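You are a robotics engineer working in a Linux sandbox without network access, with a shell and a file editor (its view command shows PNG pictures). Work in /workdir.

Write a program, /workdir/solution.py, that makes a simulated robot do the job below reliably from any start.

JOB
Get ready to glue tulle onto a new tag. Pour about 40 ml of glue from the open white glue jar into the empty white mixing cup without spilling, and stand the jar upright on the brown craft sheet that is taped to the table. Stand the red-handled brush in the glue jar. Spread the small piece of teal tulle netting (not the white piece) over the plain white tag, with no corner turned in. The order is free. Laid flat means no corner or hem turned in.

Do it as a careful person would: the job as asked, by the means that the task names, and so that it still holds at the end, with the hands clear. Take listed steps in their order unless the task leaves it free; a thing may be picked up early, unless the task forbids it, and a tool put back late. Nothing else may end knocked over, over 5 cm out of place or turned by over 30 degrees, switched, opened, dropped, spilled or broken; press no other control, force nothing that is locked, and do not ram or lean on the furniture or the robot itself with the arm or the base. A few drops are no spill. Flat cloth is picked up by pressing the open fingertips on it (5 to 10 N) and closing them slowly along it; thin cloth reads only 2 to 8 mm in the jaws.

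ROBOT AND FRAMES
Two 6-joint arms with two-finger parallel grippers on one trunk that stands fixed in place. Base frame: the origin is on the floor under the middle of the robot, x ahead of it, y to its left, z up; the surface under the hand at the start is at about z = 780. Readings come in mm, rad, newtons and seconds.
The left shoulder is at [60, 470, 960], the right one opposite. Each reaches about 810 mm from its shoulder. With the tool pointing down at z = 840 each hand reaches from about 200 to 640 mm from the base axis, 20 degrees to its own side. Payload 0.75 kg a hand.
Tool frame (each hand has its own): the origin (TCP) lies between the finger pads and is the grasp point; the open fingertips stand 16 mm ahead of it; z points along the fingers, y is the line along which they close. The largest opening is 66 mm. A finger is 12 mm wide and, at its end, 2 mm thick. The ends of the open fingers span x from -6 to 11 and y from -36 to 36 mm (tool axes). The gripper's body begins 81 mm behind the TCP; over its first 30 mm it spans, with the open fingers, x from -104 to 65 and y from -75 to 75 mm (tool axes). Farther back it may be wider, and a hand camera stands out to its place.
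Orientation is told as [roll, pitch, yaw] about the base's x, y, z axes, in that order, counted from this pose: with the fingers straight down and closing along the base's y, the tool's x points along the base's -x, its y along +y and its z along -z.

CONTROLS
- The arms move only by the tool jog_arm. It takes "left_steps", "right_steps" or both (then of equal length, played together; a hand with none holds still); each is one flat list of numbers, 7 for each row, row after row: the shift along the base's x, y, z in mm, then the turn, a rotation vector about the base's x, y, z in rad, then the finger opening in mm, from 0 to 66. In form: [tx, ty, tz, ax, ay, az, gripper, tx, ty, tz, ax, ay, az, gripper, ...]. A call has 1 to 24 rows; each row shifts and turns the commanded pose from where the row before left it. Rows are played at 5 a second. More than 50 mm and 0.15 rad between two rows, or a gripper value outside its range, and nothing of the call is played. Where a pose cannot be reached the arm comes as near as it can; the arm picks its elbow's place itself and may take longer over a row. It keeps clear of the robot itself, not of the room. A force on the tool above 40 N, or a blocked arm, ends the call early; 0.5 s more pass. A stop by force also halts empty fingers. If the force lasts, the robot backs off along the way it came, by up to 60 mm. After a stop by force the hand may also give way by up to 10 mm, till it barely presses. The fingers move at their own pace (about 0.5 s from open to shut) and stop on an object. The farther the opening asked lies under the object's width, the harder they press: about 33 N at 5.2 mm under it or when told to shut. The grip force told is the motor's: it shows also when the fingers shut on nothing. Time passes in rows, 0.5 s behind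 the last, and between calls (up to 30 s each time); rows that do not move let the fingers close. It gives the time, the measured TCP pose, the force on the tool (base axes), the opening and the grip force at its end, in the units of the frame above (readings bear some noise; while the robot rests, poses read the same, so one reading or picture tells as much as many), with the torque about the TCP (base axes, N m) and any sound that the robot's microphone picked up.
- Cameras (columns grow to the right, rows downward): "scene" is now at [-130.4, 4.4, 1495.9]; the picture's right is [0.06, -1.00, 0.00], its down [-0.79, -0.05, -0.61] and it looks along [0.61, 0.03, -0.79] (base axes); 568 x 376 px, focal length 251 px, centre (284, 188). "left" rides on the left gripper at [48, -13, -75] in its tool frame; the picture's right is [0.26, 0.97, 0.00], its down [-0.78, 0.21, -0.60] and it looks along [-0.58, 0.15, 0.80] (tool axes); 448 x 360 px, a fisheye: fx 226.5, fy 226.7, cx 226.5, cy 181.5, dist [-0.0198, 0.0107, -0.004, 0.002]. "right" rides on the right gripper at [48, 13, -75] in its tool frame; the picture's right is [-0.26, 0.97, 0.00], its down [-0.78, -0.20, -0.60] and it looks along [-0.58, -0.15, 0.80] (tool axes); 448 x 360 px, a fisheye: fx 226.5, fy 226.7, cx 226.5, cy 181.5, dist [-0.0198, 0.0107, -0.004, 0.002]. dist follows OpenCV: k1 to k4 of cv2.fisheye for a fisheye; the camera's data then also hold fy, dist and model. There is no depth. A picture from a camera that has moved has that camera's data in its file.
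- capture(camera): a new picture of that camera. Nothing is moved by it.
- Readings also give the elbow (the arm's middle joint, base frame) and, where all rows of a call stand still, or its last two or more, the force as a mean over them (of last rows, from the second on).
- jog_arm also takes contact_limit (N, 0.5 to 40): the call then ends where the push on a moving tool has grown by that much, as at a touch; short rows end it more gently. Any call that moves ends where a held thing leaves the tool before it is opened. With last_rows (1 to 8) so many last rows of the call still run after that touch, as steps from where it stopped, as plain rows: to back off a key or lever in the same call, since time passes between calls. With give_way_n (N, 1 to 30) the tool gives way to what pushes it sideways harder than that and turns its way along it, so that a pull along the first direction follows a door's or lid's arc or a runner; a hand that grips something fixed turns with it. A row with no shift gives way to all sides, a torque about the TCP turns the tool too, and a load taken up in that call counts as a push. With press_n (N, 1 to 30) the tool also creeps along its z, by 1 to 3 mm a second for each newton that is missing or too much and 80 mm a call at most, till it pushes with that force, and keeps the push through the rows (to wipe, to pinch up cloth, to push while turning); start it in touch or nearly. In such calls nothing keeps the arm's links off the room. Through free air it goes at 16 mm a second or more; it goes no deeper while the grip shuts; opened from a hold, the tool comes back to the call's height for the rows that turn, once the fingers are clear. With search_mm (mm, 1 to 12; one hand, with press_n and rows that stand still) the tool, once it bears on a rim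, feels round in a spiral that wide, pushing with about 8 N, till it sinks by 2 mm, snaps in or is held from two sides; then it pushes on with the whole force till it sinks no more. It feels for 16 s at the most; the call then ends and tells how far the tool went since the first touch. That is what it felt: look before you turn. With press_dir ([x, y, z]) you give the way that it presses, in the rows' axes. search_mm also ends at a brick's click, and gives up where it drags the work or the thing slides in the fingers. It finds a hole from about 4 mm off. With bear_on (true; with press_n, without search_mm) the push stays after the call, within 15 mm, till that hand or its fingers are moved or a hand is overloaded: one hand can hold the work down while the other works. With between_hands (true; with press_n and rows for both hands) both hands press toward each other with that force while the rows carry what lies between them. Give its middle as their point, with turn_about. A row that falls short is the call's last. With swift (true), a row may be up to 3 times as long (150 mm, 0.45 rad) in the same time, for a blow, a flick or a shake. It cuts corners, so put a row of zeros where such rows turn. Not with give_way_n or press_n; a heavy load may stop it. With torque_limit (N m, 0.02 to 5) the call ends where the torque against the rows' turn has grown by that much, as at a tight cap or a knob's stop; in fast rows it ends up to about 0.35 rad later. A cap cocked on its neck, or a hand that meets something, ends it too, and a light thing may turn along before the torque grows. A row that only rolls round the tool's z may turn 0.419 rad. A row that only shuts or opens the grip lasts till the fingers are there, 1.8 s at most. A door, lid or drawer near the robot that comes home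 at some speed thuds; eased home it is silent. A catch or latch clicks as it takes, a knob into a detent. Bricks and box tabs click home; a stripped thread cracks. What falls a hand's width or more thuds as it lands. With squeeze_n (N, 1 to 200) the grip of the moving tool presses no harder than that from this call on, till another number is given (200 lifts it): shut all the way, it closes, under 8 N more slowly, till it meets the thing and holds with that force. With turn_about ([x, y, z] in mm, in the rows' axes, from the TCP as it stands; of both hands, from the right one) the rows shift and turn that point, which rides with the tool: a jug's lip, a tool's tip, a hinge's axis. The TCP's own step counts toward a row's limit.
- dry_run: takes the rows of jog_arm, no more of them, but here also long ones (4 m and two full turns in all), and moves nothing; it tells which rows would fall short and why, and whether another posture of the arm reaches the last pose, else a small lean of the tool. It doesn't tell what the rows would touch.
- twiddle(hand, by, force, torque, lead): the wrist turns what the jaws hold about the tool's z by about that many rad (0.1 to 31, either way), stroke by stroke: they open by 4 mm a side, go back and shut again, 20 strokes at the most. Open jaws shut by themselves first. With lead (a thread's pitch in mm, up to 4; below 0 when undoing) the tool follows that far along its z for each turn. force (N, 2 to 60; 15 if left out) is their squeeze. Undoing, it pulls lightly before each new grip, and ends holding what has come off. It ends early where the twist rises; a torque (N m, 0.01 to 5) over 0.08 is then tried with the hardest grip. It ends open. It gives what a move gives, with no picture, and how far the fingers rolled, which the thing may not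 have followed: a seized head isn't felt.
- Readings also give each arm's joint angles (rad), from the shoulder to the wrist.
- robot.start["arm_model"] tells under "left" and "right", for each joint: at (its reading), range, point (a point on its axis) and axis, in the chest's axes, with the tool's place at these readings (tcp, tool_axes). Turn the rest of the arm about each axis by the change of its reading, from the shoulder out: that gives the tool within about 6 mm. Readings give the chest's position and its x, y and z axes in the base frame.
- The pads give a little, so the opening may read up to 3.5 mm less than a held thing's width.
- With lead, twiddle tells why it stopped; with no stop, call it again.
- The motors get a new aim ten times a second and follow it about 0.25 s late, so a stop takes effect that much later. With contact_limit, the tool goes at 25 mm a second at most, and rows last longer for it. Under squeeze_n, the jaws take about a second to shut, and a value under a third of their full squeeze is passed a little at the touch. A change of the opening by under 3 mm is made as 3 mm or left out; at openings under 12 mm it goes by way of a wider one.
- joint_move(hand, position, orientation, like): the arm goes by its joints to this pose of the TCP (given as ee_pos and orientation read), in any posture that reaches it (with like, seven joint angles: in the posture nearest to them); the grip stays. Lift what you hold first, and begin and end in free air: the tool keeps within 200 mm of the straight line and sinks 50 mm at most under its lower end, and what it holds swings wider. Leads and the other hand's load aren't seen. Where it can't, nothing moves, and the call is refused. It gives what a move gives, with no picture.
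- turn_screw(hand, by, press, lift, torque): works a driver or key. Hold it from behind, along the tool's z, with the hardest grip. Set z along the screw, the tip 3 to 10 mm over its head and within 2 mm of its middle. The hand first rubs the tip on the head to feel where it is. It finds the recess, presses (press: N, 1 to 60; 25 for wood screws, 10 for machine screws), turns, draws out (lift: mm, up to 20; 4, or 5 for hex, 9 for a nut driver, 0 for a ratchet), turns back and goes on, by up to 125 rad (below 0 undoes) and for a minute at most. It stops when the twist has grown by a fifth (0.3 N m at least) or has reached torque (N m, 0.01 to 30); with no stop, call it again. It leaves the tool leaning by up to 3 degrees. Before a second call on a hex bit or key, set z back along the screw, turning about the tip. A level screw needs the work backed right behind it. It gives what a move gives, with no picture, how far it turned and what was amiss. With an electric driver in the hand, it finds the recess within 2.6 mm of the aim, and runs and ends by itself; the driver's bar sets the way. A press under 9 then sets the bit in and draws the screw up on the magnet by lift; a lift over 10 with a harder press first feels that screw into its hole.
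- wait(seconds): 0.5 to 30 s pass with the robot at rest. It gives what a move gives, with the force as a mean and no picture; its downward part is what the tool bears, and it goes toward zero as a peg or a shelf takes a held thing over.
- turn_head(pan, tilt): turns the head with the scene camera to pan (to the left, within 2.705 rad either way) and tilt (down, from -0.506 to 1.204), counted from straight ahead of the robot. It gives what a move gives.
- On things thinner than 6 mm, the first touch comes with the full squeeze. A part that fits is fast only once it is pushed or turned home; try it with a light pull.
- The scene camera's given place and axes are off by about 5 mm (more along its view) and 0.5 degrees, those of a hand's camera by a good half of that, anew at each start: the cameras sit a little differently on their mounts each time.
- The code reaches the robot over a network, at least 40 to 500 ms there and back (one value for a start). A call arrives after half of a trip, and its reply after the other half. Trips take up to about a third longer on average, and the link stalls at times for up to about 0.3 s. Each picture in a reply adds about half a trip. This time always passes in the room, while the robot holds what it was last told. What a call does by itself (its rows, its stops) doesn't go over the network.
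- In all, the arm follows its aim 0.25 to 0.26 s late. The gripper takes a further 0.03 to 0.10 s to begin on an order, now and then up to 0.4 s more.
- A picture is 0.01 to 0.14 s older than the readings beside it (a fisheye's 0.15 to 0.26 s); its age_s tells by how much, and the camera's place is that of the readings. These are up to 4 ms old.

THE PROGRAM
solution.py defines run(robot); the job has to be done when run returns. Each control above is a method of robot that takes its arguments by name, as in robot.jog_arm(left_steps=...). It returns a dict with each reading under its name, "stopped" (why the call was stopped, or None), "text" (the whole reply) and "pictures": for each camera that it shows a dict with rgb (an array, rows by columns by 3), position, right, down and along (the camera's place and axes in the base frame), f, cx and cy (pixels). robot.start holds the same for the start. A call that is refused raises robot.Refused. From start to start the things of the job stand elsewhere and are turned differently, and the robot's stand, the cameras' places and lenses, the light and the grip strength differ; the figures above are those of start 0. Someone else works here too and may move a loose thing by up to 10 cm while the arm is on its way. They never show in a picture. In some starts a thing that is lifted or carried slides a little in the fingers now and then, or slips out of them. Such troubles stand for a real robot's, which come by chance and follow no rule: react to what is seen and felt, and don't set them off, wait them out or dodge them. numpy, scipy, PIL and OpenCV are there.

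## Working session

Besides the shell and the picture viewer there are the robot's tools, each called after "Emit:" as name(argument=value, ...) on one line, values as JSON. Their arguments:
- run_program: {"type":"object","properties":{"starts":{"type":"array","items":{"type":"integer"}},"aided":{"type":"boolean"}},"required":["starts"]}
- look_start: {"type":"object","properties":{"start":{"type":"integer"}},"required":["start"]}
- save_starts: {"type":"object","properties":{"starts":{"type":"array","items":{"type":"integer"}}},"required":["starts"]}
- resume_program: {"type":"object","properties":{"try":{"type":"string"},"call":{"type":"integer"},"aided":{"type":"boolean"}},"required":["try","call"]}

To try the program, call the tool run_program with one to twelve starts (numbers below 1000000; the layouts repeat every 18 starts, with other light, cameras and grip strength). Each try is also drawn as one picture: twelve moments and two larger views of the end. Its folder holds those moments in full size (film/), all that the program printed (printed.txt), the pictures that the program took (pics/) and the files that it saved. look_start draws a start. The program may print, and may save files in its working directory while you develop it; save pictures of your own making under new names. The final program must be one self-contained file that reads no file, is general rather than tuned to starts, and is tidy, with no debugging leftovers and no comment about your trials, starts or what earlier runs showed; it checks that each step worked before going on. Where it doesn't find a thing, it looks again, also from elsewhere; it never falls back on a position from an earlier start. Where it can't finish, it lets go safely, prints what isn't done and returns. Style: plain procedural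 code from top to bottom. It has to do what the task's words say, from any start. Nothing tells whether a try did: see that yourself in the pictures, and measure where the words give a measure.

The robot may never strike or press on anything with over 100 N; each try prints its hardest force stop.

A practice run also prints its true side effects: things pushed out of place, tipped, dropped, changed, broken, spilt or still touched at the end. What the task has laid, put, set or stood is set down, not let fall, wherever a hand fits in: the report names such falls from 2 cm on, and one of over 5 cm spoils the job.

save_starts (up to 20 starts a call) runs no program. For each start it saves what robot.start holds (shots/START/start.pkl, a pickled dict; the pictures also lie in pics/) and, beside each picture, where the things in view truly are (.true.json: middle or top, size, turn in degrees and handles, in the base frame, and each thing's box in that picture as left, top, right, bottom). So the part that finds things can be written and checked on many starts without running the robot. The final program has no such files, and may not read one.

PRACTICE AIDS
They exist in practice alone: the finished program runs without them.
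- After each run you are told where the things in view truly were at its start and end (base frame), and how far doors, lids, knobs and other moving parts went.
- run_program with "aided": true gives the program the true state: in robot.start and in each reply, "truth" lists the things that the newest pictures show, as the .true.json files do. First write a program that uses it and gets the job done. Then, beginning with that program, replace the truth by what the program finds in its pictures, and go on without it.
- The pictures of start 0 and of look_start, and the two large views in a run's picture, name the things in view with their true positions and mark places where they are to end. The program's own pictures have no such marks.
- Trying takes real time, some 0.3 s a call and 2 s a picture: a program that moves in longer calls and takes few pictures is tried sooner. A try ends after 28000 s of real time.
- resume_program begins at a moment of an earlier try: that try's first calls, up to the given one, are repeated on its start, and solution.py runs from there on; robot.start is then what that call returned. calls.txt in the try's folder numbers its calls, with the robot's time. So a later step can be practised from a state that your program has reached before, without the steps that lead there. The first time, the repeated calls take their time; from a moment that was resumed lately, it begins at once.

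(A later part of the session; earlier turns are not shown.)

```bash
cd /workdir && cat src/20_cam.py src/30_rings.py
```

```text
# ---------------------------------------------------------------- pictures

CAMERA_PLACE = {'left': np.array([48.0, -13.0, -75.0]), 'right': np.array([48.0, 13.0, -75.0])}
FINGER_OUTLINES = np.array([[[9.1, -49.2, 2], [8.6, -33.6, 16], [-1.0, -33.5, 16], [-15.2, -37.6, -3]],
                            [[9.4, 49.3, 2], [8.8, 33.7, 16], [-0.6, 33.5, 16], [-4.9, 32.8, -3]]])
GREY, BLUE, GREEN, TEAL = 0, 1, 2, 3


def look(robot, camera):
    """A new picture, with its shades: the logarithms of grey, of blue over red, of green over red and of teal."""
    picture = dict(robot.capture(camera=camera)['pictures'][camera])
    for name in ('position', 'right', 'down', 'along'):
        picture[name] = np.array(picture[name], float)
    if camera in STATE['mount']:
        picture['position'] = picture['position'] + pose(camera)[1] @ STATE['mount'][camera]
    logs = np.log(cv2.GaussianBlur(picture['rgb'].astype(np.float32), (0, 0), 0.7) + 10)
    teal = np.log(picture['rgb'].astype(np.float32) + 10) @ np.float32([-0.7, 1.0, -0.3])
    picture['shades'] = np.dstack([logs.mean(2), logs[..., 2] - logs[..., 0], logs[..., 1] - logs[..., 0], teal])
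    return picture


def project(picture, points):
    """Pixels (column, row) of points in the base frame."""
    d = np.asarray(points, float) - picture['position']
    x, y, z = d @ picture['right'], d @ picture['down'], d @ picture['along']
    if 'dist' in picture:
        off = np.hypot(x, y) + 1e-9
        angle = np.arctan2(off, z)
        scale = angle * np.polyval([*picture['dist'][::-1], 1.0], np.minimum(angle, 1.5) ** 2) / off
    else:
        scale = 1 / np.maximum(z, 1e-6)
    return np.stack([picture['cx'] + picture['f'] * x * scale,
                     picture['cy'] + picture.get('fy', picture['f']) * y * scale], -1)


def sample(picture, points, image=None):
    """The picture's shades, or an image's values, at a 2-D array of points; NaN outside the picture."""
    image = picture['shades'] if image is None else image
    pixels = project(picture, points).astype(np.float32)
    return cv2.remap(image.astype(np.float32), pixels[..., 0], pixels[..., 1], cv2.INTER_LINEAR,
                     borderMode=cv2.BORDER_CONSTANT, borderValue=[np.nan] * 4)


def grid(middle, half, cell, across=(1, 0, 0), along=(0, 1, 0)):
    """Points of a square round `middle`: columns run `across`, rows `along`."""
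    steps = np.arange(-int(half / cell), int(half / cell) + 1) * cell
    return middle + steps[None, :, None] * np.array(across) + steps[:, None, None] * np.array(along)


def on_plane(picture, points, through, normal=UP):
    """Where the lines of sight to the points cross a plane."""
    sight = points - picture['position']
    return picture['position'] + sight * ((through - picture['position']) @ normal / (sight @ normal))[..., None]


def rescaled(picture, point, scale):
    """Where a thing truly is that looks `scale` times too large when taken to be at `point`."""
    return picture['position'] + (point - picture['position']) / scale


def against_table(picture, middle):
    """The picture's shades less those of the bare table round `middle`; what is overexposed counts as not teal."""
    points, brightest = grid(np.r_[middle[:2], TABLE], 240, 4), picture['rgb'].max(2)
    seen = np.isfinite(sample(picture, points, brightest)) & (points[..., 0] < 560)
    if seen.sum() < 100:
        return picture['shades'] * np.nan
    near, level = sample(picture, points)[seen], sample(picture, points, brightest)[seen]
    table = np.median(near[near[:, GREY] >= np.percentile(near[:, GREY], 60)], 0)
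    exposed = (level < 245) & (level > 0.8 * min(np.percentile(level, 85), 245))
    if exposed.any():
        table[TEAL] = np.median(near[exposed, TEAL])
    shades = picture['shades'] - table
    shades[brightest > 250, TEAL] = 0
    return shades


def on_workplace(points):
    """Whether points lie on the near part of the table, clear of the supplies along its back."""
    return (points[..., 0] > 200) & (points[..., 0] < 740)


def smooth(values, sigma):
    """A blur that leaves NaN out."""
    known = np.isfinite(values).astype(np.float32)
    total = cv2.GaussianBlur(np.nan_to_num(values).astype(np.float32), (0, 0), sigma)
    return np.where(known > 0, total / (cv2.GaussianBlur(known, (0, 0), sigma) + 1e-6), np.nan)


def patches(mask, least):
    """The connected parts of a mask with at least so many cells, the largest first."""
    _, labels, stats, _ = cv2.connectedComponentsWithStats(mask.astype(np.uint8))
    areas = stats[:, cv2.CC_STAT_AREA]
    return [labels == k for k in np.argsort(-areas) if k and areas[k] >= least]


def disc(radius):
    return cv2.getStructuringElement(cv2.MORPH_ELLIPSE, (2 * int(radius) + 1,) * 2)


def fit_mount(picture):
    """How far the left camera sits from its given place (tool axes), by the outline of the open fingers."""
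    position, axes = pose('left')
    outline = np.vstack([np.linspace(finger[k], finger[k + 1], 12) for finger in FINGER_OUTLINES for k in range(3)])
    edges = np.hypot(*np.gradient(np.log(np.minimum(cv2.GaussianBlur(picture['rgb'].mean(2), (0, 0), 1.0), 170) + 40)))
    shift = np.zeros(3)
    for reach, step in ((9, 1.0), (1, 0.2)):
        steps = np.arange(-reach, reach + step / 2, step)
        shifts = shift + np.stack(np.meshgrid(steps, steps, steps), -1).reshape(-1, 1, 3)
        scores = sample(picture, position + (outline - shifts) @ axes.T, edges).mean(1)
        shift = shifts[scores.argmax(), 0]
    return shift, scores.max()


# ---------------------------------------------------------------- finding the jar and the cup

def spokes(normal, count):
    """Unit directions all round a normal."""
    across = unit(np.cross(normal, [0.3, 0.9, 0.1]))
    angles = np.arange(count) * 2 * np.pi / count
    return np.outer(np.cos(angles), across) + np.outer(np.sin(angles), np.cross(normal, across))


def circles(middle, radii, normal=UP, count=72):
    """Points of circles: one row for each angle, one column for each radius."""
    return middle + spokes(normal, count)[:, None, :] * np.atleast_1d(radii)[None, :, None]


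def fit_rings(picture, rings, guess, search, normal=UP, allowed=None, spread=0.15):
    """Middle of concentric edges, and the share of them that shows.

    Each ring is an image that rises outward there, its radius and the slope (per mm) that counts as an edge.
    """
    cell = max(0.5, 0.8 * np.linalg.norm(guess - picture['position']) / picture['f'], search / 150)
    largest = max(ring[1] for ring in rings)
    points = grid(guess, search + 1.4 * largest, cell, *spokes(normal, 4)[:2])
    barred = np.linalg.norm(points - guess, axis=2) > search
    if allowed:
        barred |= ~allowed(points)
    slopes = []
    for image, radius, clear in rings:
        slope_y, slope_x = (np.nan_to_num(g) / cell for g in np.gradient(sample(picture, points, image)))
        size = np.hypot(slope_x, slope_y) + clear
        slopes.append((slope_x / size, slope_y / size, radius))
    reach = int(1.35 * largest / cell)
    y, x = np.mgrid[-reach:reach + 1, -reach:reach + 1] * cell
    r = np.hypot(x, y) + 1e-6
    best = -1.0, guess
    for scale in np.exp(np.arange(-spread, spread + 0.001, 0.025)):
        score = 0
        for slope_x, slope_y, radius in slopes:
            band = np.exp(-0.5 * ((r - radius * scale) / max(0.8, cell)) ** 2)
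            band /= band.sum() * len(rings)
            score = (score + cv2.filter2D(slope_x, -1, band * x / r, borderType=cv2.BORDER_CONSTANT)
                     + cv2.filter2D(slope_y, -1, band * y / r, borderType=cv2.BORDER_CONSTANT))
        score[barred] = -1
        place = np.unravel_index(score.argmax(), score.shape)
        if score[place] > best[0]:
            best = score[place], rescaled(picture, points[place], scale)
    return best[1], best[0]


def trace_ring(picture, image, guess, radius, reach, normal=UP):
    """Middle and radius, in the plane through `guess`, of a round edge where the image rises outward.

    Also returns the share of the circle along which the edge was seen.
    """
    middle, directions, share = np.array(guess, float), spokes(normal, 120), 0.0
    across, along = spokes(normal, 4)[:2]
    for span in (reach, 2.5):
        radii = radius + np.arange(-span - 1.5, span + 1.5, 0.2)
        polar = sample(picture, circles(middle, radii, normal, 120), image)
        slope = gaussian_filter1d(gaussian_filter1d(polar, 1.0, 0, mode='wrap'), 3.0, 1, order=1)[:, 7:-7]
        seen = np.isfinite(slope).all(1)
        if seen.sum() < 30:
            return middle, radius, 0.0
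        found = radii[7:-7][slope[seen].argmax(1)]
        terms = np.c_[directions[seen] @ across, directions[seen] @ along, np.ones(seen.sum())]
        fit = least_squares(lambda v: terms @ v - found, [0, 0, np.median(found)], loss='cauchy', f_scale=0.5)
        middle, radius = middle + fit.x[0] * across + fit.x[1] * along, fit.x[2]
        share = (np.abs(fit.fun) < 0.9).sum() / 120
    return middle, radius, share


def fit_crust(picture, guess, normal=UP, search=4.0):
    """Middle of the beaded ring of dried glue on the jar's lip, and how clearly it stands out."""
    image = np.log(picture['rgb'].mean(2) + 25)
    radii = np.arange(15, 33, 0.15)
    middle, angles = np.array(guess, float), np.arange(256) * 2 * np.pi / 256
    across, along = spokes(normal, 4)[:2]
    for reach in (search, 1.5, 0.6):
        polar = np.nan_to_num(sample(picture, circles(middle, radii, normal, 256), image), nan=5.0)
        ripple = gaussian_filter1d(polar, 1.0, 0, mode='wrap') - gaussian_filter1d(polar, 2.0, 0, mode='wrap')
        ripple = gaussian_filter1d(np.sqrt(gaussian_filter1d(ripple ** 2, 3, 0, mode='wrap')), 1.5, 1)
        ripple /= ripple + np.percentile(ripple, 93) + 1e-9
        best = None
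        for u in np.linspace(-reach, reach, 13):
            for v in np.linspace(-reach, reach, 13):
                shift = np.round((u * np.cos(angles) + v * np.sin(angles)) / 0.15).astype(int)
                columns = np.clip(np.arange(30, 90) + shift[:, None], 0, len(radii) - 1)
                profile = np.take_along_axis(ripple, columns, 1).mean(0)
                if best is None or profile.max() > best[0].max():
                    best = profile, u, v
        profile, u, v = best
        weight = np.maximum(profile - (0.7 * profile.max() + 0.3 * np.median(profile)), 0) + 1e-9
        radius = weight @ radii[30:90] / weight.sum()
        middle = rescaled(picture, middle + u * across + v * along, radius / CRUST_RADIUS)
    return middle, profile.max() - np.median(profile)


def inside_rim(picture, shades, middle):
    """Median shades round the middle of a rim."""
    return np.median(np.nan_to_num(sample(picture, circles(middle, [5, 10, 15]), shades), nan=-3), (0, 1))


def blueness(shades):
    """Blue over red, without the black robot and the teal things."""
    return np.where((shades[..., GREY] > -1.25) & ~(smooth(shades[..., TEAL], 2) > 0.05), shades[..., BLUE], np.nan)


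def find_cup(picture, near, search):
    """The middle of the cup's rim: a clean round edge that is bluer inside."""
    shades = against_table(picture, near)
    outward = -np.clip(blueness(shades), -0.03, 0.3)
    guess = np.r_[near[:2], TABLE + CUP_HEIGHT]
    middle, _ = fit_rings(picture, [(outward, CUP_RADIUS, 0.01)], guess, search, allowed=on_workplace, spread=0.125)
    middle, radius, share = trace_ring(picture, outward, middle, CUP_RADIUS, 3)
    middle = rescaled(picture, middle, radius / CUP_RADIUS)
    score = inside_rim(picture, shades, middle)[BLUE] + 0.15 * share
    if share < 0.55 or score < 0.165 or fit_crust(picture, on_plane(picture, middle, middle + 20 * UP))[1] > 0.22:
        return None
    return dict(at=middle, score=score)


def find_jar(picture, near, search):
    """The middle of the jar's mouth: a pale ring, darker inside and less blue outside."""
    shades = against_table(picture, near)
    guess = np.r_[near[:2], TABLE + JAR_HEIGHT]
    cup = find_cup(picture, near, search + 60)

    def allowed(points):
        clear = not cup or np.linalg.norm(points - on_plane(picture, cup['at'], guess), axis=2) > 45
        return on_workplace(points) & clear

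    grey = np.where(smooth(shades[..., TEAL], 4) > 0.05, np.nan, shades[..., GREY])
    rings = [(grey, MOUTH_RADIUS, 0.03), (-np.clip(blueness(shades), -0.1, 0.15), 31.0, 0.01)]
    middle, score = fit_rings(picture, rings, guess, search, allowed=allowed, spread=0.1)
    middle, share = fit_rings(picture, rings[:1], middle, 5, spread=0.075)
    return dict(at=middle, score=score + share) if score > 0.28 and share > 0.45 else None


def measure_glue(picture, rim):
    """Millilitres in the cup, from the size of the pool's edge, and the share of that edge that shows."""
    shades = picture['shades']
    outward = shades[..., BLUE] - 0.15 * shades[..., GREY]
    plane = rim - 36 * UP
    middle, _ = fit_rings(picture, [(outward, 28.0, 0.01)], plane, 7, spread=0.2)
    scale = (picture['position'] - plane)[2] / (picture['position'] - middle)[2]
    middle, radius, share = trace_ring(picture, outward, on_plane(picture, middle, plane), 28.0 * scale, 2.5)
    levels = np.arange(-10, CUP_DEPTH, 0.25)
    radii = CUP_FLOOR + CUP_FLARE * levels
    over_rim = (picture['position'] - rim)[2]
    level = max(0.0, np.interp(radius / (over_rim + 36), radii / (over_rim + CUP_DEPTH - levels), levels))
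    top = CUP_FLOOR + CUP_FLARE * level
    return np.pi * level * (CUP_FLOOR ** 2 + CUP_FLOOR * top + top ** 2) / 3000, share
```

```bash
cd /workdir && cat src/35_flat.py src/40_search.py src/50_tulle.py
```

```text
# ---------------------------------------------------------------- finding the flat things

TAG_OUTLINE = np.array([[-66, -33], [50, -33], [66, -19], [66, 19], [50, 33], [-66, 33], [-66, -33]], float)
TAG_RING = 55.0
HANDLE_LENGTH, HEAD_LENGTH = 135.0, 50.0


def tag_contrast(picture, image, ring, angles, scales, gap):
    """How much higher an image is just inside the outlines of tags in these poses than just outside."""
    sides = [(a, b, int(np.linalg.norm(b - a) / 5)) for a, b in zip(TAG_OUTLINE[:-1], TAG_OUTLINE[1:])]
    edge = np.vstack([np.linspace(a, b, n + 2)[1:-1] for a, b, n in sides]) - [TAG_RING, 0]
    outward = np.vstack([np.tile(unit(b - a)[::-1] * [1, -1], (n, 1)) for a, b, n in sides])
    along = np.stack([np.cos(angles), np.sin(angles), 0 * angles], -1)[:, None] * np.reshape(scales, (-1, 1, 1))
    across = np.cross(UP, along)
    inner, outer = (sample(picture, np.reshape(ring, (-1, 1, 3)) + p[:, :1] * along + p[:, 1:] * across, image)
                    for p in (edge - gap * outward, edge + gap * outward))
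    return np.nan_to_num(np.tanh((inner - outer) / 0.06)).mean(1)


def find_tag(picture, near, search):
    """The white tag, by its brown ring and its outline: its middle and the direction of its length."""
    shades = against_table(picture, near)
    blue = np.where(shades[..., GREY] > -1.0, blueness(shades), np.nan)
    points = grid(np.r_[near[:2], TABLE + 1], search + 70, 1.5)
    flat = sample(picture, points, blue)
    spot = np.nan_to_num(smooth(flat, 7) - smooth(flat, 2.5)) * on_workplace(points)
    peaks = np.argwhere((spot == cv2.dilate(spot, disc(10))) & (spot > 0.04))
    angles, best = np.radians(np.arange(0, 360, 4.0)), None
    for row, column in sorted(peaks, key=lambda p: -spot[tuple(p)])[:25]:
        scores = tag_contrast(picture, blue, points[row, column], angles, 1.0, 5.0)
        if best is None or scores.max() > best[0]:
            best = scores.max(), np.r_[points[row, column], angles[scores.argmax()], 1.0]
    if best is None or best[0] < 0.3:
        return None
    fit = best[1]
    for gap, size in ((4, 2), (3, 1.5), (2, 1), (1.5, 0.6), (1.5, 0.3), (1.5, 0.15)):
        trials = fit + size * np.array(list(product((-1, 0, 1), repeat=5))) * [1, 1, 0, 0.012, 0.014]
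        scores = tag_contrast(picture, blue, trials[:, :3], trials[:, 3], trials[:, 4], gap)
        fit = trials[scores.argmax()]
    middle = rescaled(picture, fit[:3] - TAG_RING * fit[4] * heading(fit[3]), fit[4])
    lighter = tag_contrast(picture, shades[..., GREY], fit[:3], fit[3:4], fit[4], 8.0)[0]
    ring = np.median(sample(picture, circles(fit[:3], [4, 5, 6]), shades[..., GREEN]))
    return dict(at=middle, angle=fit[3], score=scores.max()) if scores.max() > 0.28 and lighter > 0.1 and ring < -0.04 else None


def find_tulle(picture, near, search):
    """The teal tulle: its middle, its area and, for each side, the outward direction and the side's middle."""
    def solid(mask):
        return cv2.morphologyEx(cv2.morphologyEx(mask.astype(np.uint8), cv2.MORPH_CLOSE, disc(3)), cv2.MORPH_OPEN, disc(5))

    shades = against_table(picture, near)
    clear = cv2.erode((shades[..., GREY] > -0.9).astype(np.uint8), disc(2)) > 0
    points = grid(np.r_[near[:2], TABLE + 2], search + 60, 1.0)
    flat = smooth(sample(picture, points, np.where(clear, shades[..., TEAL], np.nan)), 2.0)
    for rough in patches(solid(flat > 0.011) & on_workplace(points), 2400):
        strength = np.nanpercentile(flat[rough], 60)
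        part = max(patches(solid(rough & (flat > 0.42 * strength)), 1), key=np.sum, default=rough)
        whole = np.isfinite(flat[cv2.dilate(part.astype(np.uint8), disc(5)) > part]).mean()
        middle, size, angle = cv2.minAreaRect(points[part][:, :2].astype(np.float32))
        if strength > 0.018 and whole > 0.75 and 2400 < part.sum() and max(size) < 100 and middle[0] < 630:
            break
    else:
        return None
    middle, sides = np.r_[middle, TABLE + 2], []
    for quarter in range(4):
        outward = heading(np.radians(angle) + quarter * np.pi / 2)
        offsets = points[part] - middle
        depth = (offsets @ outward)[np.abs(offsets @ np.cross(UP, outward)) < 15]
        sides.append((outward, middle + outward * (np.percentile(depth, 97) + 1.5 if len(depth) else 0)))
    return dict(at=middle, area=float(part.sum()), sides=sides, score=whole * min(1.0, part.sum() / 4500) + strength)


def red_line(picture, points):
    """The points of a grid that show the brush's red handle and the direction of their line, or None."""
    flat = sample(picture, points) - np.nanmedian(picture['shades'], (0, 1)) * [0, 1, 1, 0]
    red = (flat[..., GREEN] < -0.52) & (flat[..., BLUE] - flat[..., GREEN] > -0.35)
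    for part in patches(cv2.morphologyEx(red.astype(np.uint8), cv2.MORPH_CLOSE, disc(2)), 150):
        middle = points[part].mean(0)
        _, spread, axes = np.linalg.svd(points[part] - middle, full_matrices=False)
        if spread[0] > 4 * spread[1]:
            cells = points[red][(np.abs((points[red] - middle) @ axes[:2].T) < [115, 7]).all(1)]
            return cells, np.linalg.svd(cells - cells.mean(0), full_matrices=False)[2][0]
    return None


def find_brush(picture, near, search):
    """The lying brush: the middle of its handle and the direction toward its bristles."""
    handle = red_line(picture, grid(np.r_[near[:2], TABLE + 5], search + 90, 1.0))
    if handle is None:
        return None
    cells, along = handle
    first, last = np.percentile((cells - cells.mean(0)) @ along, [0.2, 99.8])
    if not 0.85 < (last - first) / HANDLE_LENGTH < 1.15:
        return None
    middle = rescaled(picture, cells.mean(0) + along * (first + last) / 2, (last - first + 1) / HANDLE_LENGTH)
    return dict(at=middle, along=along * -np.sign(first + last), score=1.0)


def find_sheet(picture):
    """Roughly the middle of the brown craft sheet."""
    points = grid(np.array([700.0, 50.0, TABLE]), 520, 4.0)
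    flat = sample(picture, points, against_table(picture, np.array([420.0, 100.0])))
    brown = (flat[..., BLUE] + 0.3 * flat[..., GREY] < -0.17) & (flat[..., GREY] > -1.0) & (points[..., 0] > 400)
    for part in patches(cv2.morphologyEx(brown.astype(np.uint8), cv2.MORPH_OPEN, disc(2)), 1000):
        return np.percentile(points[part], [2, 98], axis=0).mean(0)
    return None


def find_bare_spot(picture, near, search):
    """A place for the jar in easy reach: smooth and brown all over a disc well wider than its foot."""
    points = grid(np.r_[near[:2], TABLE], search + 55, 1.5)
    flat = sample(picture, points, against_table(picture, near))
    grey = np.where(flat[..., GREY] > -1.1, flat[..., GREY], np.nan)
    texture = np.sqrt(smooth((smooth(grey, 0.7) - smooth(grey, 2.5)) ** 2, 3))
    foot = disc(38) / disc(38).sum()
    clutter = cv2.filter2D(np.nan_to_num(np.minimum(texture, 0.04), nan=0.04), -1, foot)
    brown = cv2.filter2D((flat[..., BLUE] + 0.3 * grey < -0.12).astype(np.float32), -1, foot)
    distance = np.linalg.norm((points - SHOULDER['left'])[..., :2], axis=2)
    fits = (brown > 0.6) & (clutter < 0.012) & (distance < 690) & (points[..., 0] > 450)
    cost = np.where(fits, clutter - 0.004 * brown + distance / 50000, np.inf)
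    place = np.unravel_index(cost.argmin(), cost.shape)
    return dict(at=points[place], score=-cost[place]) if fits.any() else None


# ---------------------------------------------------------------- looking for things

FINDERS = {'jar': find_jar, 'cup': find_cup, 'tag': find_tag, 'tulle': find_tulle, 'brush': find_brush,
           'bare spot': find_bare_spot}
SURVEY = [np.array([x, y, TABLE]) for x, y in ((360, 400), (470, 380), (470, 170), (350, 150), (400, -40))]
JAR_GRASP = attitude(0, np.radians(45), np.pi)


def sighting(hand, target, distance, axes, aside=12.0):
    """The pose with these axes in which the camera has a target `aside` degrees from the tool's z, clear of the fingers."""
    return target - distance * (axes @ ry(-np.radians(aside)))[:, 2] - axes @ CAMERA_PLACE[hand], axes


def look_at(robot, hand, target, distance, azimuth=None):
    """A picture of a place from above, leaning no more than reach needs; a held jar stays nearly upright."""
    outward = bearing(hand, target)
    if STATE['load'].get(hand, {}).get('name') == 'jar':
        views = [sighting(hand, target, distance, rz(outward - off) @ ry(0.17) @ JAR_GRASP, 6.0)
                 for off in np.radians([90, 70, 50, 30])]
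    else:
        upright = attitude(outward if azimuth is None else azimuth, 0)
        views = [sighting(hand, target, distance, tipped(outward, lean) @ upright) for lean in np.radians(np.arange(0, 55, 3))]
    view = next((view for view in views if in_reach(hand, *view)), views[-1])
    travel(robot, hand, *pulled_in(hand, *view), step=16.0 if hand in STATE['load'] else 36.0,
           floor=min(SAFE_HEIGHT, max(view[0][2], 900.0)))
    return look(robot, hand)


def notice(name, picture, near, search):
    """Look for a thing in a picture and keep what is found."""
    found = FINDERS[name](picture, near, search)
    note('  notice', name, found and (found['at'], found['score']), compare(name, found))  # DEV
    if found:
        STATE['seen'][name] = found
    return found


def survey(robot):
    """Look over the whole workplace and keep the clearest sight of each thing."""
    best, shifts = {}, []
    for place in SURVEY:
        picture = look_at(robot, 'left', place, 330, 0.5 * bearing('left', place))
        shifts.append(fit_mount(picture))
        for name in ('jar', 'cup', 'tag', 'tulle', 'brush'):
            found = FINDERS[name](picture, place, 230)
            if found and (name not in best or found['score'] > best[name]['score']):
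                best[name] = found
    STATE['seen'].update(best)
    STATE['mount']['left'] = np.median([shift for shift, _ in sorted(shifts, key=lambda s: -s[1])[:3]], 0)
    note('mount', STATE['mount']['left'], np.std([s[0] for s in shifts], 0))  # DEV
    for name in best: note('  survey', name, best[name]['at'], best[name]['score'], compare(name, best[name]))  # DEV


def locate(robot, name, hand='left', azimuth=None, distance=215):
    """A close sight of a thing: where it was last seen, else round that place, else anywhere on the workplace."""
    last = STATE['seen'].get(name)
    places = [(last['at'], distance)] if last else []
    places += [(last['at'] + 70 * heading(a), 300) for a in np.radians([180, 0, 90, 270])] if last else []
    places += [(place, 330) for place in SURVEY + [np.array([380.0, -170.0, TABLE])]]
    for place, far in places:
        found = notice(name, look_at(robot, hand, place, far, azimuth), place, 150 if far == distance else 230)
        if found and (far > distance or apart(found['at'], place) > 45):
            found = notice(name, look_at(robot, hand, found['at'], distance, azimuth), found['at'], 60)
        if found:
            return found
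    raise Unfinished(f'the {name} was not found')


# ---------------------------------------------------------------- the tulle

ON_CLOTH, BESIDE_CLOTH = 15.0, 8.0
HOVER = 105.0


def tips_at(point, axes):
    """The TCP that puts the lowest corner of the fingertips on a point."""
    return point - axes @ FINGERTIPS + UP * 5 * abs(axes[2, 0])


def plan_pinch(tulle):
    """Cost, side and tool axes of the best pinch across a side of the tulle; the side facing the robot is liked best."""
    plans = [(np.inf, None, None)]
    for (outward, middle), way in product(tulle['sides'], (1, -1)):
        for lean in np.arange(0, 35, 2):
            axes = attitude(angle_of(outward) + way * np.pi / 2, np.radians(lean))
            low = tips_at(middle, axes)
            if in_reach('left', low, axes) and in_reach('left', low - HOVER * axes[:, 2], axes):
                cost = 60 * (1 + outward[0]) + 20 * outward[1] + 0.5 * lean + 10 * max(0, 12 - clearance(low, axes))
                plans.append((cost, (outward, middle), axes))
                break
    return min(plans, key=lambda plan: plan[0])


def slide_tulle_nearer(robot):
    """Slide the tulle into the left hand's reach under the shut fingertips of the right hand."""
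    move(robot, 'left', *pulled_in('left', pose('left')[0] + [0, 200, 60], pose('left')[1]))
    start = locate(robot, 'tulle', 'right')['at']
    way = unit([min(0.0, 440 - start[0]), max(-55 - start[1], 20), 0])
    length = next((d for d in range(30, 220, 5) if apart(start + d * way, SHOULDER['left']) < 645), 220)
    outward = bearing('right', start + length * way)
    axes = next((attitude(outward, lean) for lean in np.radians(np.arange(0, 40, 3))
                 if in_reach('right', tips_at(start + length * way + 50 * UP, attitude(outward, lean)), attitude(outward, lean))),
                attitude(outward, 0.7))
    STATE['grip']['right'] = 0.0
    move(robot, 'right', tips_at(start, axes) - HOVER * axes[:, 2], axes)
    found = notice('tulle', look(robot, 'right'), start, 40)
    if found:
        low = tips_at(np.r_[found['at'][:2], TABLE + 1] + 15 * way, axes)
        move(robot, 'right', low + 22 * UP, axes, within=3)
        touch_down(robot, 'right', low, axes, 5)
        jog(robot, 'right', [np.r_[7 * way, 0, 0, 0]] * int(length / 7))
        move(robot, 'right', pose('right')[0] + 60 * UP, axes, step=8)
        found['at'] = found['at'] + length * way
    STATE['grip']['right'] = 66.0
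    park(robot, 'right')


def side_offset(picture, middle, outward):
    """How far outward of `middle` the tulle's side runs in a picture from just above it, or None."""
    shades = against_table(picture, middle)
    clear = cv2.erode((shades[..., GREY] > -1.0).astype(np.uint8), disc(3)) > 0
    flat = sample(picture, grid(middle, 28, 0.5, outward, np.cross(UP, outward)), np.where(clear, shades[..., TEAL], np.nan))
    counts, sums = np.isfinite(flat).sum(0), np.nansum(flat, 0)
    steps = [sums[k - 24:k].sum() / max(counts[k - 24:k].sum(), 1) - sums[k:k + 24].sum() / max(counts[k:k + 24].sum(), 1)
             for k in range(26, 88)]
    return (np.argmax(steps) + 25.5) * 0.5 - 28 if max(steps) > 0.018 else None


def pinch_tulle(robot):
    """Pinch up one hem, with one finger on the cloth and one beside it. Returns on which side of the tool's y it hangs."""
    tulle = locate(robot, 'tulle', azimuth=np.radians(-80))
    STATE.setdefault('tulle area', tulle['area'])
    cost, side, axes = plan_pinch(tulle)
    if cost > 30 and apart(tulle['at'], SHOULDER['left']) > 660:
        slide_tulle_nearer(robot)
        tulle = locate(robot, 'tulle', azimuth=np.radians(-80))
        cost, side, axes = plan_pinch(tulle)
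    if side is None:
        raise Unfinished('the tulle is out of reach')
    note('pinch', cost, side[0], np.degrees(np.arccos(-axes[2, 2])), tulle['area'], tulle['size'], tuls())  # DEV
    STATE['grip']['left'] = ON_CLOTH + BESIDE_CLOTH
    axes = turn(np.cross(side[0], UP) * STATE['pinch tilt']) @ axes
    travel(robot, 'left', tips_at(side[1], axes) - HOVER * axes[:, 2], axes, floor=900.0)
    nearer = notice('tulle', look(robot, 'left'), tulle['at'], 40)
    if not nearer or apart(nearer['at'], tulle['at']) > 25:
        raise Unfinished('the tulle was no longer in its place')
    outward, middle = max(nearer['sides'], key=lambda other: other[0] @ side[0])
    middle[2] = TABLE + 1
    for _ in range(3):
        low = tips_at(middle - outward * (ON_CLOTH - BESIDE_CLOTH) / 2, axes)
        move(robot, 'left', low + 24 * UP, axes, step=15, within=2)
        offset = side_offset(look(robot, 'left'), middle, outward)
        note('  side offset', offset)  # DEV
        if offset is None:
            raise Unfinished('the tulle was no longer in its place')
        middle = middle + offset * outward
        if abs(offset) < 5:
            break
    touch_down(robot, 'left', low + offset * outward, axes, 7)
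    note('  down', (pose('left')[0] - low - offset * outward) @ outward, side_offset(look(robot, 'left'), middle, outward), tuls())  # DEV
    work_fingers(robot, 'left', [*np.repeat(np.arange(ON_CLOTH + BESIDE_CLOTH - 4, 2, -4), 2), 0, 0, 0])
    note('  shut', opening('left'), tuls())  # DEV
    if opening('left') < 0.35:
        STATE['pinch tilt'] -= np.radians(2)
        move(robot, 'left', pose('left')[0] + 30 * UP, axes, step=8)
    hold('left', 'tulle', 0.35)
    move(robot, 'left', pose('left')[0] + 95 * UP, axes, step=8)
    return -np.sign(axes[:, 1] @ outward)


def plan_draw(tag, side):
    """Tool axes and way for drawing the hanging tulle out along the tag, from whichever end leaves more room."""
    plans = []
    for way in (1, -1):
        back = way * heading(tag['angle'])
        for lean in np.arange(0, 41, 2):
            axes = tipped(bearing('left', tag['at']), np.radians(lean)) @ attitude(angle_of(side * back) - np.pi / 2, 0)
            path = [tips_at(tag['at'] + along * back + up * UP, axes) for along, up in ((50, 120), (33, 49), (-7, 12), (-27, 4))]
            if all(in_reach('left', position, axes) for position in path):
                gap = min(clearance(position, axes) for position in path)
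                plans.append((lean + 5 * max(0, 20 - gap) + abs(inverse('left', path[0], axes)[5]), axes, back))
                break
    if not plans:
        raise Unfinished('the tag is out of reach')
    note('draw', [p[0] for p in plans])  # DEV
    return min(plans, key=lambda plan: plan[0])[1:]


def lay_tulle(robot, side):
    """Let the hanging tulle's free hem touch the tag, draw the cloth out flat from there and let go just above it."""
    tag = STATE['seen'].get('tag') or locate(robot, 'tag', distance=260)
    for _ in range(4):
        axes, back = plan_draw(tag, side)
        travel(robot, 'left', tips_at(tag['at'] + 20 * back + 120 * UP, axes), axes, step=20)
        found = notice('tag', look(robot, 'left'), tag['at'], 40)
        if found and apart(found['at'], tag['at']) < 30 and np.cos(found['angle'] - tag['angle']) > 0.97:
            break
        tag = locate(robot, 'tag', distance=260)
    else:
        raise Unfinished('the tag was not seen clearly')
    turned = rz(found['angle'] - tag['angle'])
    axes, back = turned @ axes, turned @ back
    middle = np.r_[found['at'][:2], np.clip(found['at'][2], TABLE - 14, TABLE + 16)]
    for along, up, step in ((48, 89, 12), (33, 49, 8), (-7, 12, 8)):
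        move(robot, 'left', tips_at(middle + along * back + up * UP, axes), axes, step)
    move(robot, 'left', tips_at(middle - 27 * back + 4 * UP, axes), axes, step=4, within=1.5)
    look(robot, 'left'); note('  laid', tuls(), reading('left_contact_force'))  # DEV
    release(robot, 'left', [6, 12, 12])
    move(robot, 'left', pose('left')[0] + 50 * UP, axes, step=6)


def tulle_is_spread(robot):
    """Whether the tulle lies open over the tag."""
    STATE['grip']['left'] = 66.0
    place = STATE['seen']['tag']['at']
    picture = look_at(robot, 'left', place, 200)
    tag = notice('tag', picture, place, 60) or STATE['seen']['tag']
    tulle = notice('tulle', picture, place, 90)
    if not tulle:
        return False
    along, across = rz(-tag['angle'])[:2] @ (tulle['at'] - tag['at'])
    share = tulle['area'] / STATE['tulle area']
    note('SPREAD', along, across, share, tulle['size'], tuls(), true_offset())  # DEV
    return abs(along) < 28 and abs(across) < 16 and share > 0.8


def spread_tulle(robot):
    lay_tulle(robot, pinch_tulle(robot))
    if not tulle_is_spread(robot):
        raise Unfinished("the tulle doesn't lie open over the tag")
```

```bash
cd /workdir && cat src/60_jar.py src/70_brush.py src/90_run.py src/dev.py; cat tools/lib.py tools/ed.py
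```

```text
# ---------------------------------------------------------------- the jar

WANTED = 40.0
LIP = np.array([25.0, 0.0, 0.0])


def sight_crust(picture, guess, search):
    """The middle of the jar's mouth from close by, or None."""
    grey = picture['shades'][..., GREY]
    middle, share = fit_rings(picture, [(grey, MOUTH_RADIUS, 0.03)], guess, search, spread=0.2)
    middle, clear = fit_crust(picture, on_plane(picture, middle, guess))
    note('  crust', middle, middle - guess, share, clear)  # DEV
    return middle if share > 0.35 and clear > 0.17 else None


def grasp_jar(robot):
    """Take the jar by its neck, from above and behind, so that the camera looks into its mouth."""
    STATE['grip']['left'] = 66.0
    mouth = locate(robot, 'jar')['at']
    mouth[2] = TABLE + JAR_HEIGHT
    plans = []
    for off in (70, 55, 85, 40, 100, 25, -70, -40):
        azimuth = bearing('left', mouth) - np.radians(off)
        axes = rz(azimuth) @ JAR_GRASP
        if in_reach('left', mouth, axes) and in_reach('left', mouth + 80 * UP, axes):
            plans.append((len(plans) + 3 * max(0, 20 - clearance(mouth - 5 * UP, axes, ['cup'])), azimuth, axes))
    if not plans:
        raise Unfinished('the jar is out of reach')
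    _, azimuth, axes = min(plans, key=lambda plan: plan[0])
    offset = -3 * heading(azimuth) - 5 * UP
    travel(robot, 'left', mouth + offset + 75 * UP, axes)
    for height, search in ((30, 30), (0, 10), (0, 7)):
        found = sight_crust(look(robot, 'left'), mouth, search)
        if found is None:
            move(robot, 'left', pose('left')[0] + 40 * UP, axes)
            raise Unfinished('the jar was no longer in its place')
        mouth = found
        if height or np.linalg.norm(pose('left')[0] - mouth - offset) > 2:
            move(robot, 'left', mouth + offset + height * UP, axes, step=8, within=1.5)
    work_fingers(robot, 'left', [61, 56, 0, 0, 0])
    note('jar shut', opening('left'), reading('left_grip_force'), rz(-azimuth) @ (pose('left')[0] - mouth))  # DEV
    hold('left', 'jar', 48.0)
    STATE['mouth'] = pose('left')[1].T @ (mouth - pose('left')[0])
    move(robot, 'left', pose('left')[0] + 85 * UP, axes, step=10)
    check_grip(look(robot, 'left'))


def check_grip(picture):
    """See where the jar's mouth now sits in the fingers."""
    position, axes = pose('left')
    middle, clear = fit_crust(picture, position + axes @ STATE['mouth'], axes @ JAR_GRASP.T @ UP)
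    if clear > 0.15:
        STATE['mouth'] = axes.T @ (middle - position)
    note('  grip', JAR_GRASP @ STATE['mouth'], clear, opening('left'), true_jar())  # DEV


def pouring_pose(rim, azimuth, tilt):
    """The pose that holds the jar's lip over the cup's middle, as low as the jar's body allows."""
    jar = rz(azimuth) @ ry(tilt)
    lip = rim + UP * np.interp(np.degrees(tilt), [0, 30, 45, 60, 75, 90], [97, 78, 54, 39, 29, 22]) - 2 * heading(azimuth)
    return lip - jar @ LIP - jar @ JAR_GRASP @ STATE['mouth'], jar @ JAR_GRASP


def tilt_jar(robot, rim, azimuth, start, end, rest=0):
    """Tilt from one angle to another (degrees) about the lip, and rest for some rows."""
    tilts = np.linspace(start, end, 2 + int(abs(end - start) / 3.0))[1:]
    follow(robot, 'left', [pouring_pose(rim, azimuth, np.radians(tilt)) for tilt in [*tilts] + [end] * rest])


def track_cup(picture, rim):
    """The cup's rim near where it was, of which the jar or the picture's edge may hide half; None if it has gone."""
    outward = -np.clip(blueness(against_table(picture, rim)), -0.03, 0.3)
    middle, _ = fit_rings(picture, [(outward, CUP_RADIUS, 0.01)], rim, 16, spread=0.1)
    middle, radius, share = trace_ring(picture, outward, middle, CUP_RADIUS, 3)
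    note('  rim', rescaled(picture, middle, radius / CUP_RADIUS) - rim, share)  # DEV
    return rescaled(picture, middle, radius / CUP_RADIUS) if share > 0.25 else None


def pour_glue(robot):
    rim = locate(robot, 'cup', distance=225)['at']
    azimuth = bearing('left', rim) - np.radians(90)
    travel(robot, 'left', *pouring_pose(rim, azimuth, np.radians(10)), step=14, floor=930.0)
    tilt = 10.0
    for aim in [30.0, *np.arange(35, 100, 2.5)]:
        tilt_jar(robot, rim, azimuth, tilt, aim, rest=6)
        tilt = aim
        picture = look(robot, 'left')
        check_grip(picture)
        found = track_cup(picture, rim)
        if found is not None:
            rim = found
        volume, share = measure_glue(picture, rim)
        note('tilt', tilt, 'volume', volume, share)  # DEV
        if volume > 30 and share > 0.3:
            break
    tilt_jar(robot, rim, azimuth, tilt, 38.0, rest=10)
    for _ in range(2):
        picture = look(robot, 'left')
        found = track_cup(picture, rim)
        if found is not None:
            rim = found
        note('POURED', measure_glue(picture, rim))  # DEV
        tilt_jar(robot, rim, azimuth, 38.0, 38.0, rest=10)
    tilt_jar(robot, rim, azimuth, 38.0, 0.0)
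    STATE['poured'] = True


def set_jar_down(robot, spot):
    """Stand the held jar on a place and see that it stands there."""
    mouth = np.r_[spot[:2], TABLE + JAR_HEIGHT]
    for off in np.radians([50, 40, 30, 20]):
        axes = rz(bearing('left', spot) - off) @ ry(-0.04) @ JAR_GRASP
        low = mouth - axes @ STATE['mouth']
        if in_reach('left', low + 70 * UP, axes):
            break
    travel(robot, 'left', low + 25 * UP, axes, step=16)
    move(robot, 'left', low + 18 * UP, axes, within=3)
    touch_down(robot, 'left', low, axes, 7)
    note('jar down', true_jar())  # DEV
    move(robot, 'left', pose('left')[0] - 1.5 * UP, axes)
    release(robot, 'left', [57, 62, 66, 66])
    mouth = pose('left')[0] + axes @ STATE['mouth']
    move(robot, 'left', pose('left')[0] + 60 * UP, axes, step=8)
    found = sight_crust(look(robot, 'left'), mouth, 20)
    STATE['seen']['jar'] = dict(at=mouth if found is None else found)
    note('JAR', true_jar())  # DEV
    if found is None:
        raise Unfinished("the jar doesn't stand where it was set down")


def choose_spot(robot):
    """Find a bare place on the craft sheet, on its side toward the left shoulder."""
    park(robot, 'left')
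    for pan in (0.1, 0.35, -0.15):
        STATE['reply'] = robot.turn_head(pan=pan, tilt=0.8)
        middle = find_sheet(look(robot, 'scene'))
        if middle is not None:
            STATE['seen']['bare spot'] = dict(at=middle - 150 * heading(bearing('left', middle)))
            return


def pour_and_set_down(robot):
    STATE['grip']['left'] = 66.0
    spot = locate(robot, 'bare spot', distance=280)['at']
    grasp_jar(robot)
    if not STATE['poured']:
        pour_glue(robot)
    set_jar_down(robot, spot)


# ---------------------------------------------------------------- the brush

GRIP_TO_TIP = 128.0
BRUSH_IN_HAND = np.array([4.0, 0.0, 11.0])


def plan_pick(hand, point, along):
    """Tool axes for taking the handle at a point, the bristles on the camera's side; None if it is too far."""
    for lean in np.radians(np.arange(0, 25, 2)):
        for way in (1, -1):
            axes = turn(way * lean * along) @ attitude(angle_of(-along), 0)
            if all(in_reach(hand, tips_at(point + up * UP, axes), axes) for up in (-5, 55)):
                return axes
    return None


def grip_point(brush):
    return np.r_[(brush['at'] + (HANDLE_LENGTH / 2 + HEAD_LENGTH - GRIP_TO_TIP) * brush['along'])[:2], TABLE]


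def locate_brush(robot, hand):
    last = STATE['seen'].get('brush')
    across = angle_of(last['along']) + np.pi / 2 if last else np.pi / 2
    toward = bearing(hand, last['at']) if last else 0.0
    return locate(robot, 'brush', hand, across if np.cos(across - toward) > 0 else across + np.pi, 240)


def pick_brush(robot, hand, brush):
    """Pinch the lying brush by its handle and lift it."""
    point, along = grip_point(brush), brush['along']
    axes = plan_pick(hand, point, along)
    if axes is None:
        raise Unfinished('the brush is out of reach')
    note('brush', hand, point, along, np.degrees(np.arccos(-axes[2, 2])))  # DEV
    STATE['grip'][hand] = 32.0
    travel(robot, hand, tips_at(point + 55 * UP, axes), axes, floor=930.0)
    for height in (24, 24):
        picture = look(robot, hand)
        handle = red_line(picture, grid(point + 5 * UP, 70, 0.7))
        if handle is None or abs(handle[1] @ along) < 0.95:
            raise Unfinished('the brush was no longer in its place')
        offset = handle[0].mean(0) - point
        offset = (offset - (offset @ handle[1]) * handle[1]) * [1, 1, 0]
        note('  handle', offset, handle[1])  # DEV
        point = point + offset
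        move(robot, hand, tips_at(point + height * UP, axes), axes, step=12, within=2)
    touch_down(robot, hand, tips_at(point, axes), axes, 5)
    work_fingers(robot, hand, [24, 18, 13, 0, 0, 0])
    note('brush shut', opening(hand), true_brush())  # DEV
    hold(hand, 'brush', 3.0)
    move(robot, hand, pose(hand)[0] + 50 * UP, axes, step=8)


def lay_down(robot, hand, position, axes):
    """Set a held thing down in a pose in which it touches the table, and draw the hand back."""
    travel(robot, hand, position + 22 * UP, axes, step=16)
    touch_down(robot, hand, position, axes, 4)
    release(robot, hand, [min(opening(hand) + 8, 66), min(opening(hand) + 20, 66), min(opening(hand) + 20, 66)])
    move(robot, hand, pose(hand)[0] + 60 * UP, axes, step=10)


def pass_brush_nearer(robot):
    """The right hand lays the brush down within the left hand's reach."""
    park(robot, 'left')
    brush = locate_brush(robot, 'right')
    pick_brush(robot, 'right', brush)
    position, axes = STATE['load']['right']['taken']
    shift = np.array([0.0, max(-70 - position[1], 30), 0.0])
    lay_down(robot, 'right', position + shift, axes)
    brush['at'] = brush['at'] + shift
    STATE['grip']['right'] = 66.0
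    park(robot, 'right')


def watch_jar(robot, mouth, aside):
    """A picture from the right hand of the jar and what is above it, and the middle of the mouth as seen in it."""
    axes = attitude(bearing('right', mouth) + aside, np.radians(46))
    views = [sighting('right', mouth + 25 * UP, distance, axes) for distance in range(250, 480, 10)]
    travel(robot, 'right', *next((view for view in views if in_reach('right', *view)), views[-1]))
    picture = look(robot, 'right')
    middle, share = fit_rings(picture, [(picture['shades'][..., GREY], MOUTH_RADIUS, 0.03)], mouth, 60, spread=0.1)
    note('  watch', middle - mouth, share)  # DEV
    return picture, middle if share > 0.35 else None


def brush_over(picture, mouth, down):
    """How the handle lies to the mouth in a picture, or None.

    Returns the normal of the plane through the camera and the handle, how far the mouth is off that plane,
    and how far along the brush the handle's lower end is from the mouth.
    """
    sight = unit(mouth - picture['position'])
    across = unit(np.cross(down, sight))
    handle = red_line(picture, grid(mouth - 90 * down, 130, 1.0, across, down)[:, 70:-70])
    if handle is None:
        return None
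    cells, along = handle
    along = along * np.sign(along @ down)
    normal = unit(np.cross(along, cells.mean(0) - picture['position']))
    return normal, normal @ (mouth - picture['position']), -np.percentile((cells - mouth) @ along, 99.7), along


def insert_brush(robot):
    """Line the brush up with the jar's mouth under the right hand's eye, lower it to the bottom and let go."""
    mouth = STATE['seen']['jar']['at']
    outward = bearing('left', mouth)
    axes = attitude(outward, np.radians(72))
    down = axes[:, 0]
    position = mouth - (GRIP_TO_TIP + 30) * down - axes @ BRUSH_IN_HAND
    travel(robot, 'left', np.r_[(mouth - 170 * heading(outward))[:2], 1030.0], attitude(outward, 0.3), step=28, floor=990.0)
    move(robot, 'left', position + 20 * UP, axes)
    asides = [-0.26, 0.26]
    for _ in range(5):
        move(robot, 'left', position, axes, within=2)
        asides, sights = asides[::-1], []
        for aside in asides:
            picture, seen = watch_jar(robot, mouth, aside)
            sights.append(None if seen is None else brush_over(picture, seen, down))
        note('  sights', sights, true_brush(), true_jar())  # DEV
        if None in sights:
            raise Unfinished("the brush wasn't seen over the jar")
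        shift = np.linalg.solve([sights[0][0], sights[1][0], down], [sights[0][1], sights[1][1], 0.0])
        gap = np.mean([sight[2] for sight in sights]) - HEAD_LENGTH
        note('ALIGN', axes.T @ shift, gap, true_miss())  # DEV
        position = pose('left')[0] + shift
        if np.linalg.norm(shift) < 5:
            break
    else:
        raise Unfinished("the brush couldn't be lined up with the jar")
    move(robot, 'left', position + (gap + 80) * down, axes, step=7, within=2.5)
    look(robot, 'right'); note('brush in', true_brush(), true_jar(), true_miss())  # DEV
    release(robot, 'left', [14, 22, 40, 40])
    move(robot, 'left', pose('left')[0] - 75 * axes[:, 2], axes, step=10)
    move(robot, 'left', pose('left')[0] - 80 * heading(outward) + 70 * UP, attitude(outward, 0.3))
    return down


def stand_brush(robot):
    STATE['grip']['left'] = 66.0
    brush = locate_brush(robot, 'left')
    if plan_pick('left', grip_point(brush), brush['along']) is None:
        pass_brush_nearer(robot)
        brush = locate_brush(robot, 'left')
    pick_brush(robot, 'left', brush)
    down = insert_brush(robot)
    picture, mouth = watch_jar(robot, STATE['seen']['jar']['at'], 0.0)
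    sight = None if mouth is None else brush_over(picture, mouth, down)
    note('BRUSH', sight, true_brush(), true_jar())  # DEV
    if sight is None or abs(sight[1]) > 28 or sight[2] > 25:
        raise Unfinished("the brush doesn't stand in the jar")


# ---------------------------------------------------------------- the job

def let_go(robot):
    """Put back whatever a hand still holds."""
    for hand, load in list(STATE['load'].items()):
        try:
            lay_down(robot, hand, *load['taken'])
        except (Unfinished, robot.Refused) as trouble:
            print(f"The {load['name']} could not be put back: {trouble}")


def run(robot):
    STATE.update(reply=robot.start, grip={hand: 66.0 for hand in SHOULDER}, lag={hand: np.zeros(6) for hand in SHOULDER},
                 load={}, mount={}, seen={}, poured=False)
    STATE['pinch tilt'] = 0.0
    park(robot, 'right')
    choose_spot(robot)
    survey(robot)
    steps = (('spread the tulle over the tag', spread_tulle, 6),
             ('pour the glue and stand the jar on the sheet', pour_and_set_down, 4),
             ('stand the brush in the jar', stand_brush, 4))
    for text, step, attempts in steps:
        if SKIP(step): continue  # DEV
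        for _ in range(attempts):
            try:
                step(robot)
                break
            except (Unfinished, robot.Refused) as trouble:
                reason = str(trouble)
                note('TROUBLE', reason)  # DEV
                let_go(robot)
        else:
            print(f'Not done: {text} ({reason}).')
    for hand in SHOULDER:
        park(robot, hand)

import pickle, sys
LOG = []
np.set_printoptions(precision=1, suppress=True, linewidth=250)
D = np.radians
OUT = open('dev.txt', 'w'); TRUE = {}
def fmt(v):
    if isinstance(v, (float, np.floating)): return f'{v:.2f}' if abs(v) < 3 else f'{v:.1f}'
    if isinstance(v, np.ndarray): return '[' + ' '.join(fmt(float(x)) for x in v.ravel()) + ']'
    if isinstance(v, (tuple, list)): return '(' + ', '.join(fmt(x) for x in v) + ')'
    return str(v)
def absorb(things):
    for t in things or []:
        if t['name'] == 'tulle piece' and max(np.ptp(np.array(t['own_corners'])[:, :2], axis=0)) > 112 and t['centre'][0] > 560: continue
        if 'centre' in t or t['name'] == 'craft sheet': TRUE[t['name']] = t
def note(*a):
    print(f"{STATE['reply']['t']:.0f}s#{len(LOG) - 1}", *[fmt(v) for v in a], file=OUT, flush=True)
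plain_look, plain_run = look, run
def look(robot, camera):
    class Tap:
        def capture(s, camera): s.r = robot.capture(camera=camera); return s.r
    tap = Tap(); pic = plain_look(tap, camera); f = sys._getframe(1); names = []
    while f and len(names) < 3: names.append(f.f_code.co_name); f = f.f_back
    LOG.append(dict(tag='<'.join(names), camera=camera, pic={k: v for k, v in pic.items() if k != 'shades'}, reply={k: v for k, v in STATE['reply'].items() if k not in ('pictures', 'text', 'arm_model')}, truth=tap.r.get('truth'), state={k: STATE.get(k) for k in ('mouth',)}))
    absorb(tap.r.get('truth')); STATE['absorbed'] = STATE['reply']['t']
    return pic
def truth(name):
    if STATE['reply']['t'] != STATE.get('absorbed'): absorb(STATE['reply'].get('truth'))
    return TRUE.get(name)
NAMES = {'jar': 'glue jar', 'cup': 'mixing cup', 'tag': 'white chipboard tag', 'tulle': 'tulle piece', 'brush': 'glue brush', 'bare spot': 'craft sheet'}
def compare(name, found):
    t = truth(NAMES[name])
    return '' if not t or not found else 'err' + fmt((found['at'] - (t.get('centre') or t['top']))[:2])
def tuls():
    t = truth('tulle piece'); return t and f"T{fmt(np.array(t['centre']))} cz {[int(c[2]) - 780 for c in t['own_corners']]} top {t['top_z'] - 780} open {t['lies_open']}"
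def true_offset():
    t, g = truth('tulle piece'), truth('white chipboard tag')
    return t and g and 'off' + fmt(rz(-D(g['yaw'] + 90))[:2] @ (np.array(t['centre']) - g['centre']))
def true_jar():
    t = truth('glue jar'); return t and f"J{fmt(np.array(t['centre']))} tilt {t['tilt']}"
def true_brush():
    t = truth('glue brush'); return t and f"B{fmt(np.array(t['centre']))} tilt {t['tilt']} z {t['foot_top_z']}"
def true_miss():
    b, j = truth('glue brush'), truth('glue jar')
    if not b or not j: return ''
    a = bearing('left', np.array(j['centre'])); tilt = D(min(b['tilt'], 180 - b['tilt'])); c = np.array(b['centre'])
    return 'miss' + fmt((rz(-a) @ (c - j['centre']))[:2] - [(c[2] - 865) * np.tan(tilt), 0])
def SKIP(step): return False
def run(robot):
    absorb(robot.start.get('truth'))
    try:
        plain_run(robot)
    except Exception as e:
        import traceback; traceback.print_exc(file=OUT); print('EXC', repr(e))
    finally:
        OUT.flush(); pickle.dump(LOG, open('log.pkl', 'wb'))
import glob, pickle, sys, os, json
for f in sorted(glob.glob('/workdir/src/[0-9]*.py')): exec(compile(open(f).read(), f, 'exec'))
np.set_printoptions(precision=1, suppress=True, linewidth=200)
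D = np.radians
def logs(run): return pickle.load(open(f'{run}/log.pkl', 'rb'))
def rpose(r, h): return np.array(r[h + '_ee_pos'], float), Rotation.from_euler('xyz', r[h + '_orientation']).as_matrix() @ FINGERS_DOWN
def tr(e, name):
    for t in e['truth'] or []:
        if t['name'] == name and ('centre' in t or name == 'craft sheet'): return t
def u8(a): return np.clip(np.nan_to_num(a), 0, 255).astype(np.uint8)
def tile(ims, cols, name='view/a.png', bgr=False):
    ims = [u8(i) if i.ndim == 3 else np.dstack([u8(i)] * 3) for i in ims]
    h = max(i.shape[0] for i in ims); w = max(i.shape[1] for i in ims)
    ims = [cv2.copyMakeBorder(i, 0, h - i.shape[0], 0, w - i.shape[1], 0) for i in ims]
    while len(ims) % cols: ims.append(np.zeros_like(ims[0]))
    out = np.vstack([np.hstack(ims[i:i + cols]) for i in range(0, len(ims), cols)])
    cv2.imwrite('/workdir/' + name, out if bgr else out[:, :, ::-1])
def label(im, s):
    im = np.ascontiguousarray(u8(im)); cv2.putText(im, str(s), (3, 13), 0, 0.45, (255, 0, 0), 1); return im
def dots(im, uv, col=(255, 0, 0), r=1):
    for u in np.reshape(uv, (-1, 2)):
        if np.isfinite(u).all() and np.abs(u).max() < 5000: cv2.circle(im, (int(round(u[0] * 16)), int(round(u[1] * 16))), int(r * 16), col, -1, cv2.LINE_AA, 4)
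    return im

class Replay:
    def __init__(s, e): s.e = e
    def capture(s, camera): return {'pictures': {camera: s.e['pic']}}
def again(e, mount=None):
    """The picture of a log entry as the program would get it (entries of new runs are already corrected)."""
    STATE['reply'] = e['reply']; STATE['mount'] = mount or {}
    return look(Replay(e), e['camera'])
def rgb(pic, P): return sample(pic, P, pic['rgb'])
def note(*a): pass
def compare(*a): return ''
STATE.update(seen={}, load={}, mount={})
def sub(p, *pairs):
    p='/workdir/src/'+p; s=open(p).read()
    for a,b in zip(pairs[::2],pairs[1::2]):
        assert a in s, (p,a)
        s=s.replace(a,b)
    open(p,'w').write(s)
def cut(p,a,b,new):
    p='/workdir/src/'+p; s=open(p).read(); i=s.index(a); j=s.index(b,i+1) if b else len(s); open(p,'w').write(s[:i]+new+s[j:])
```

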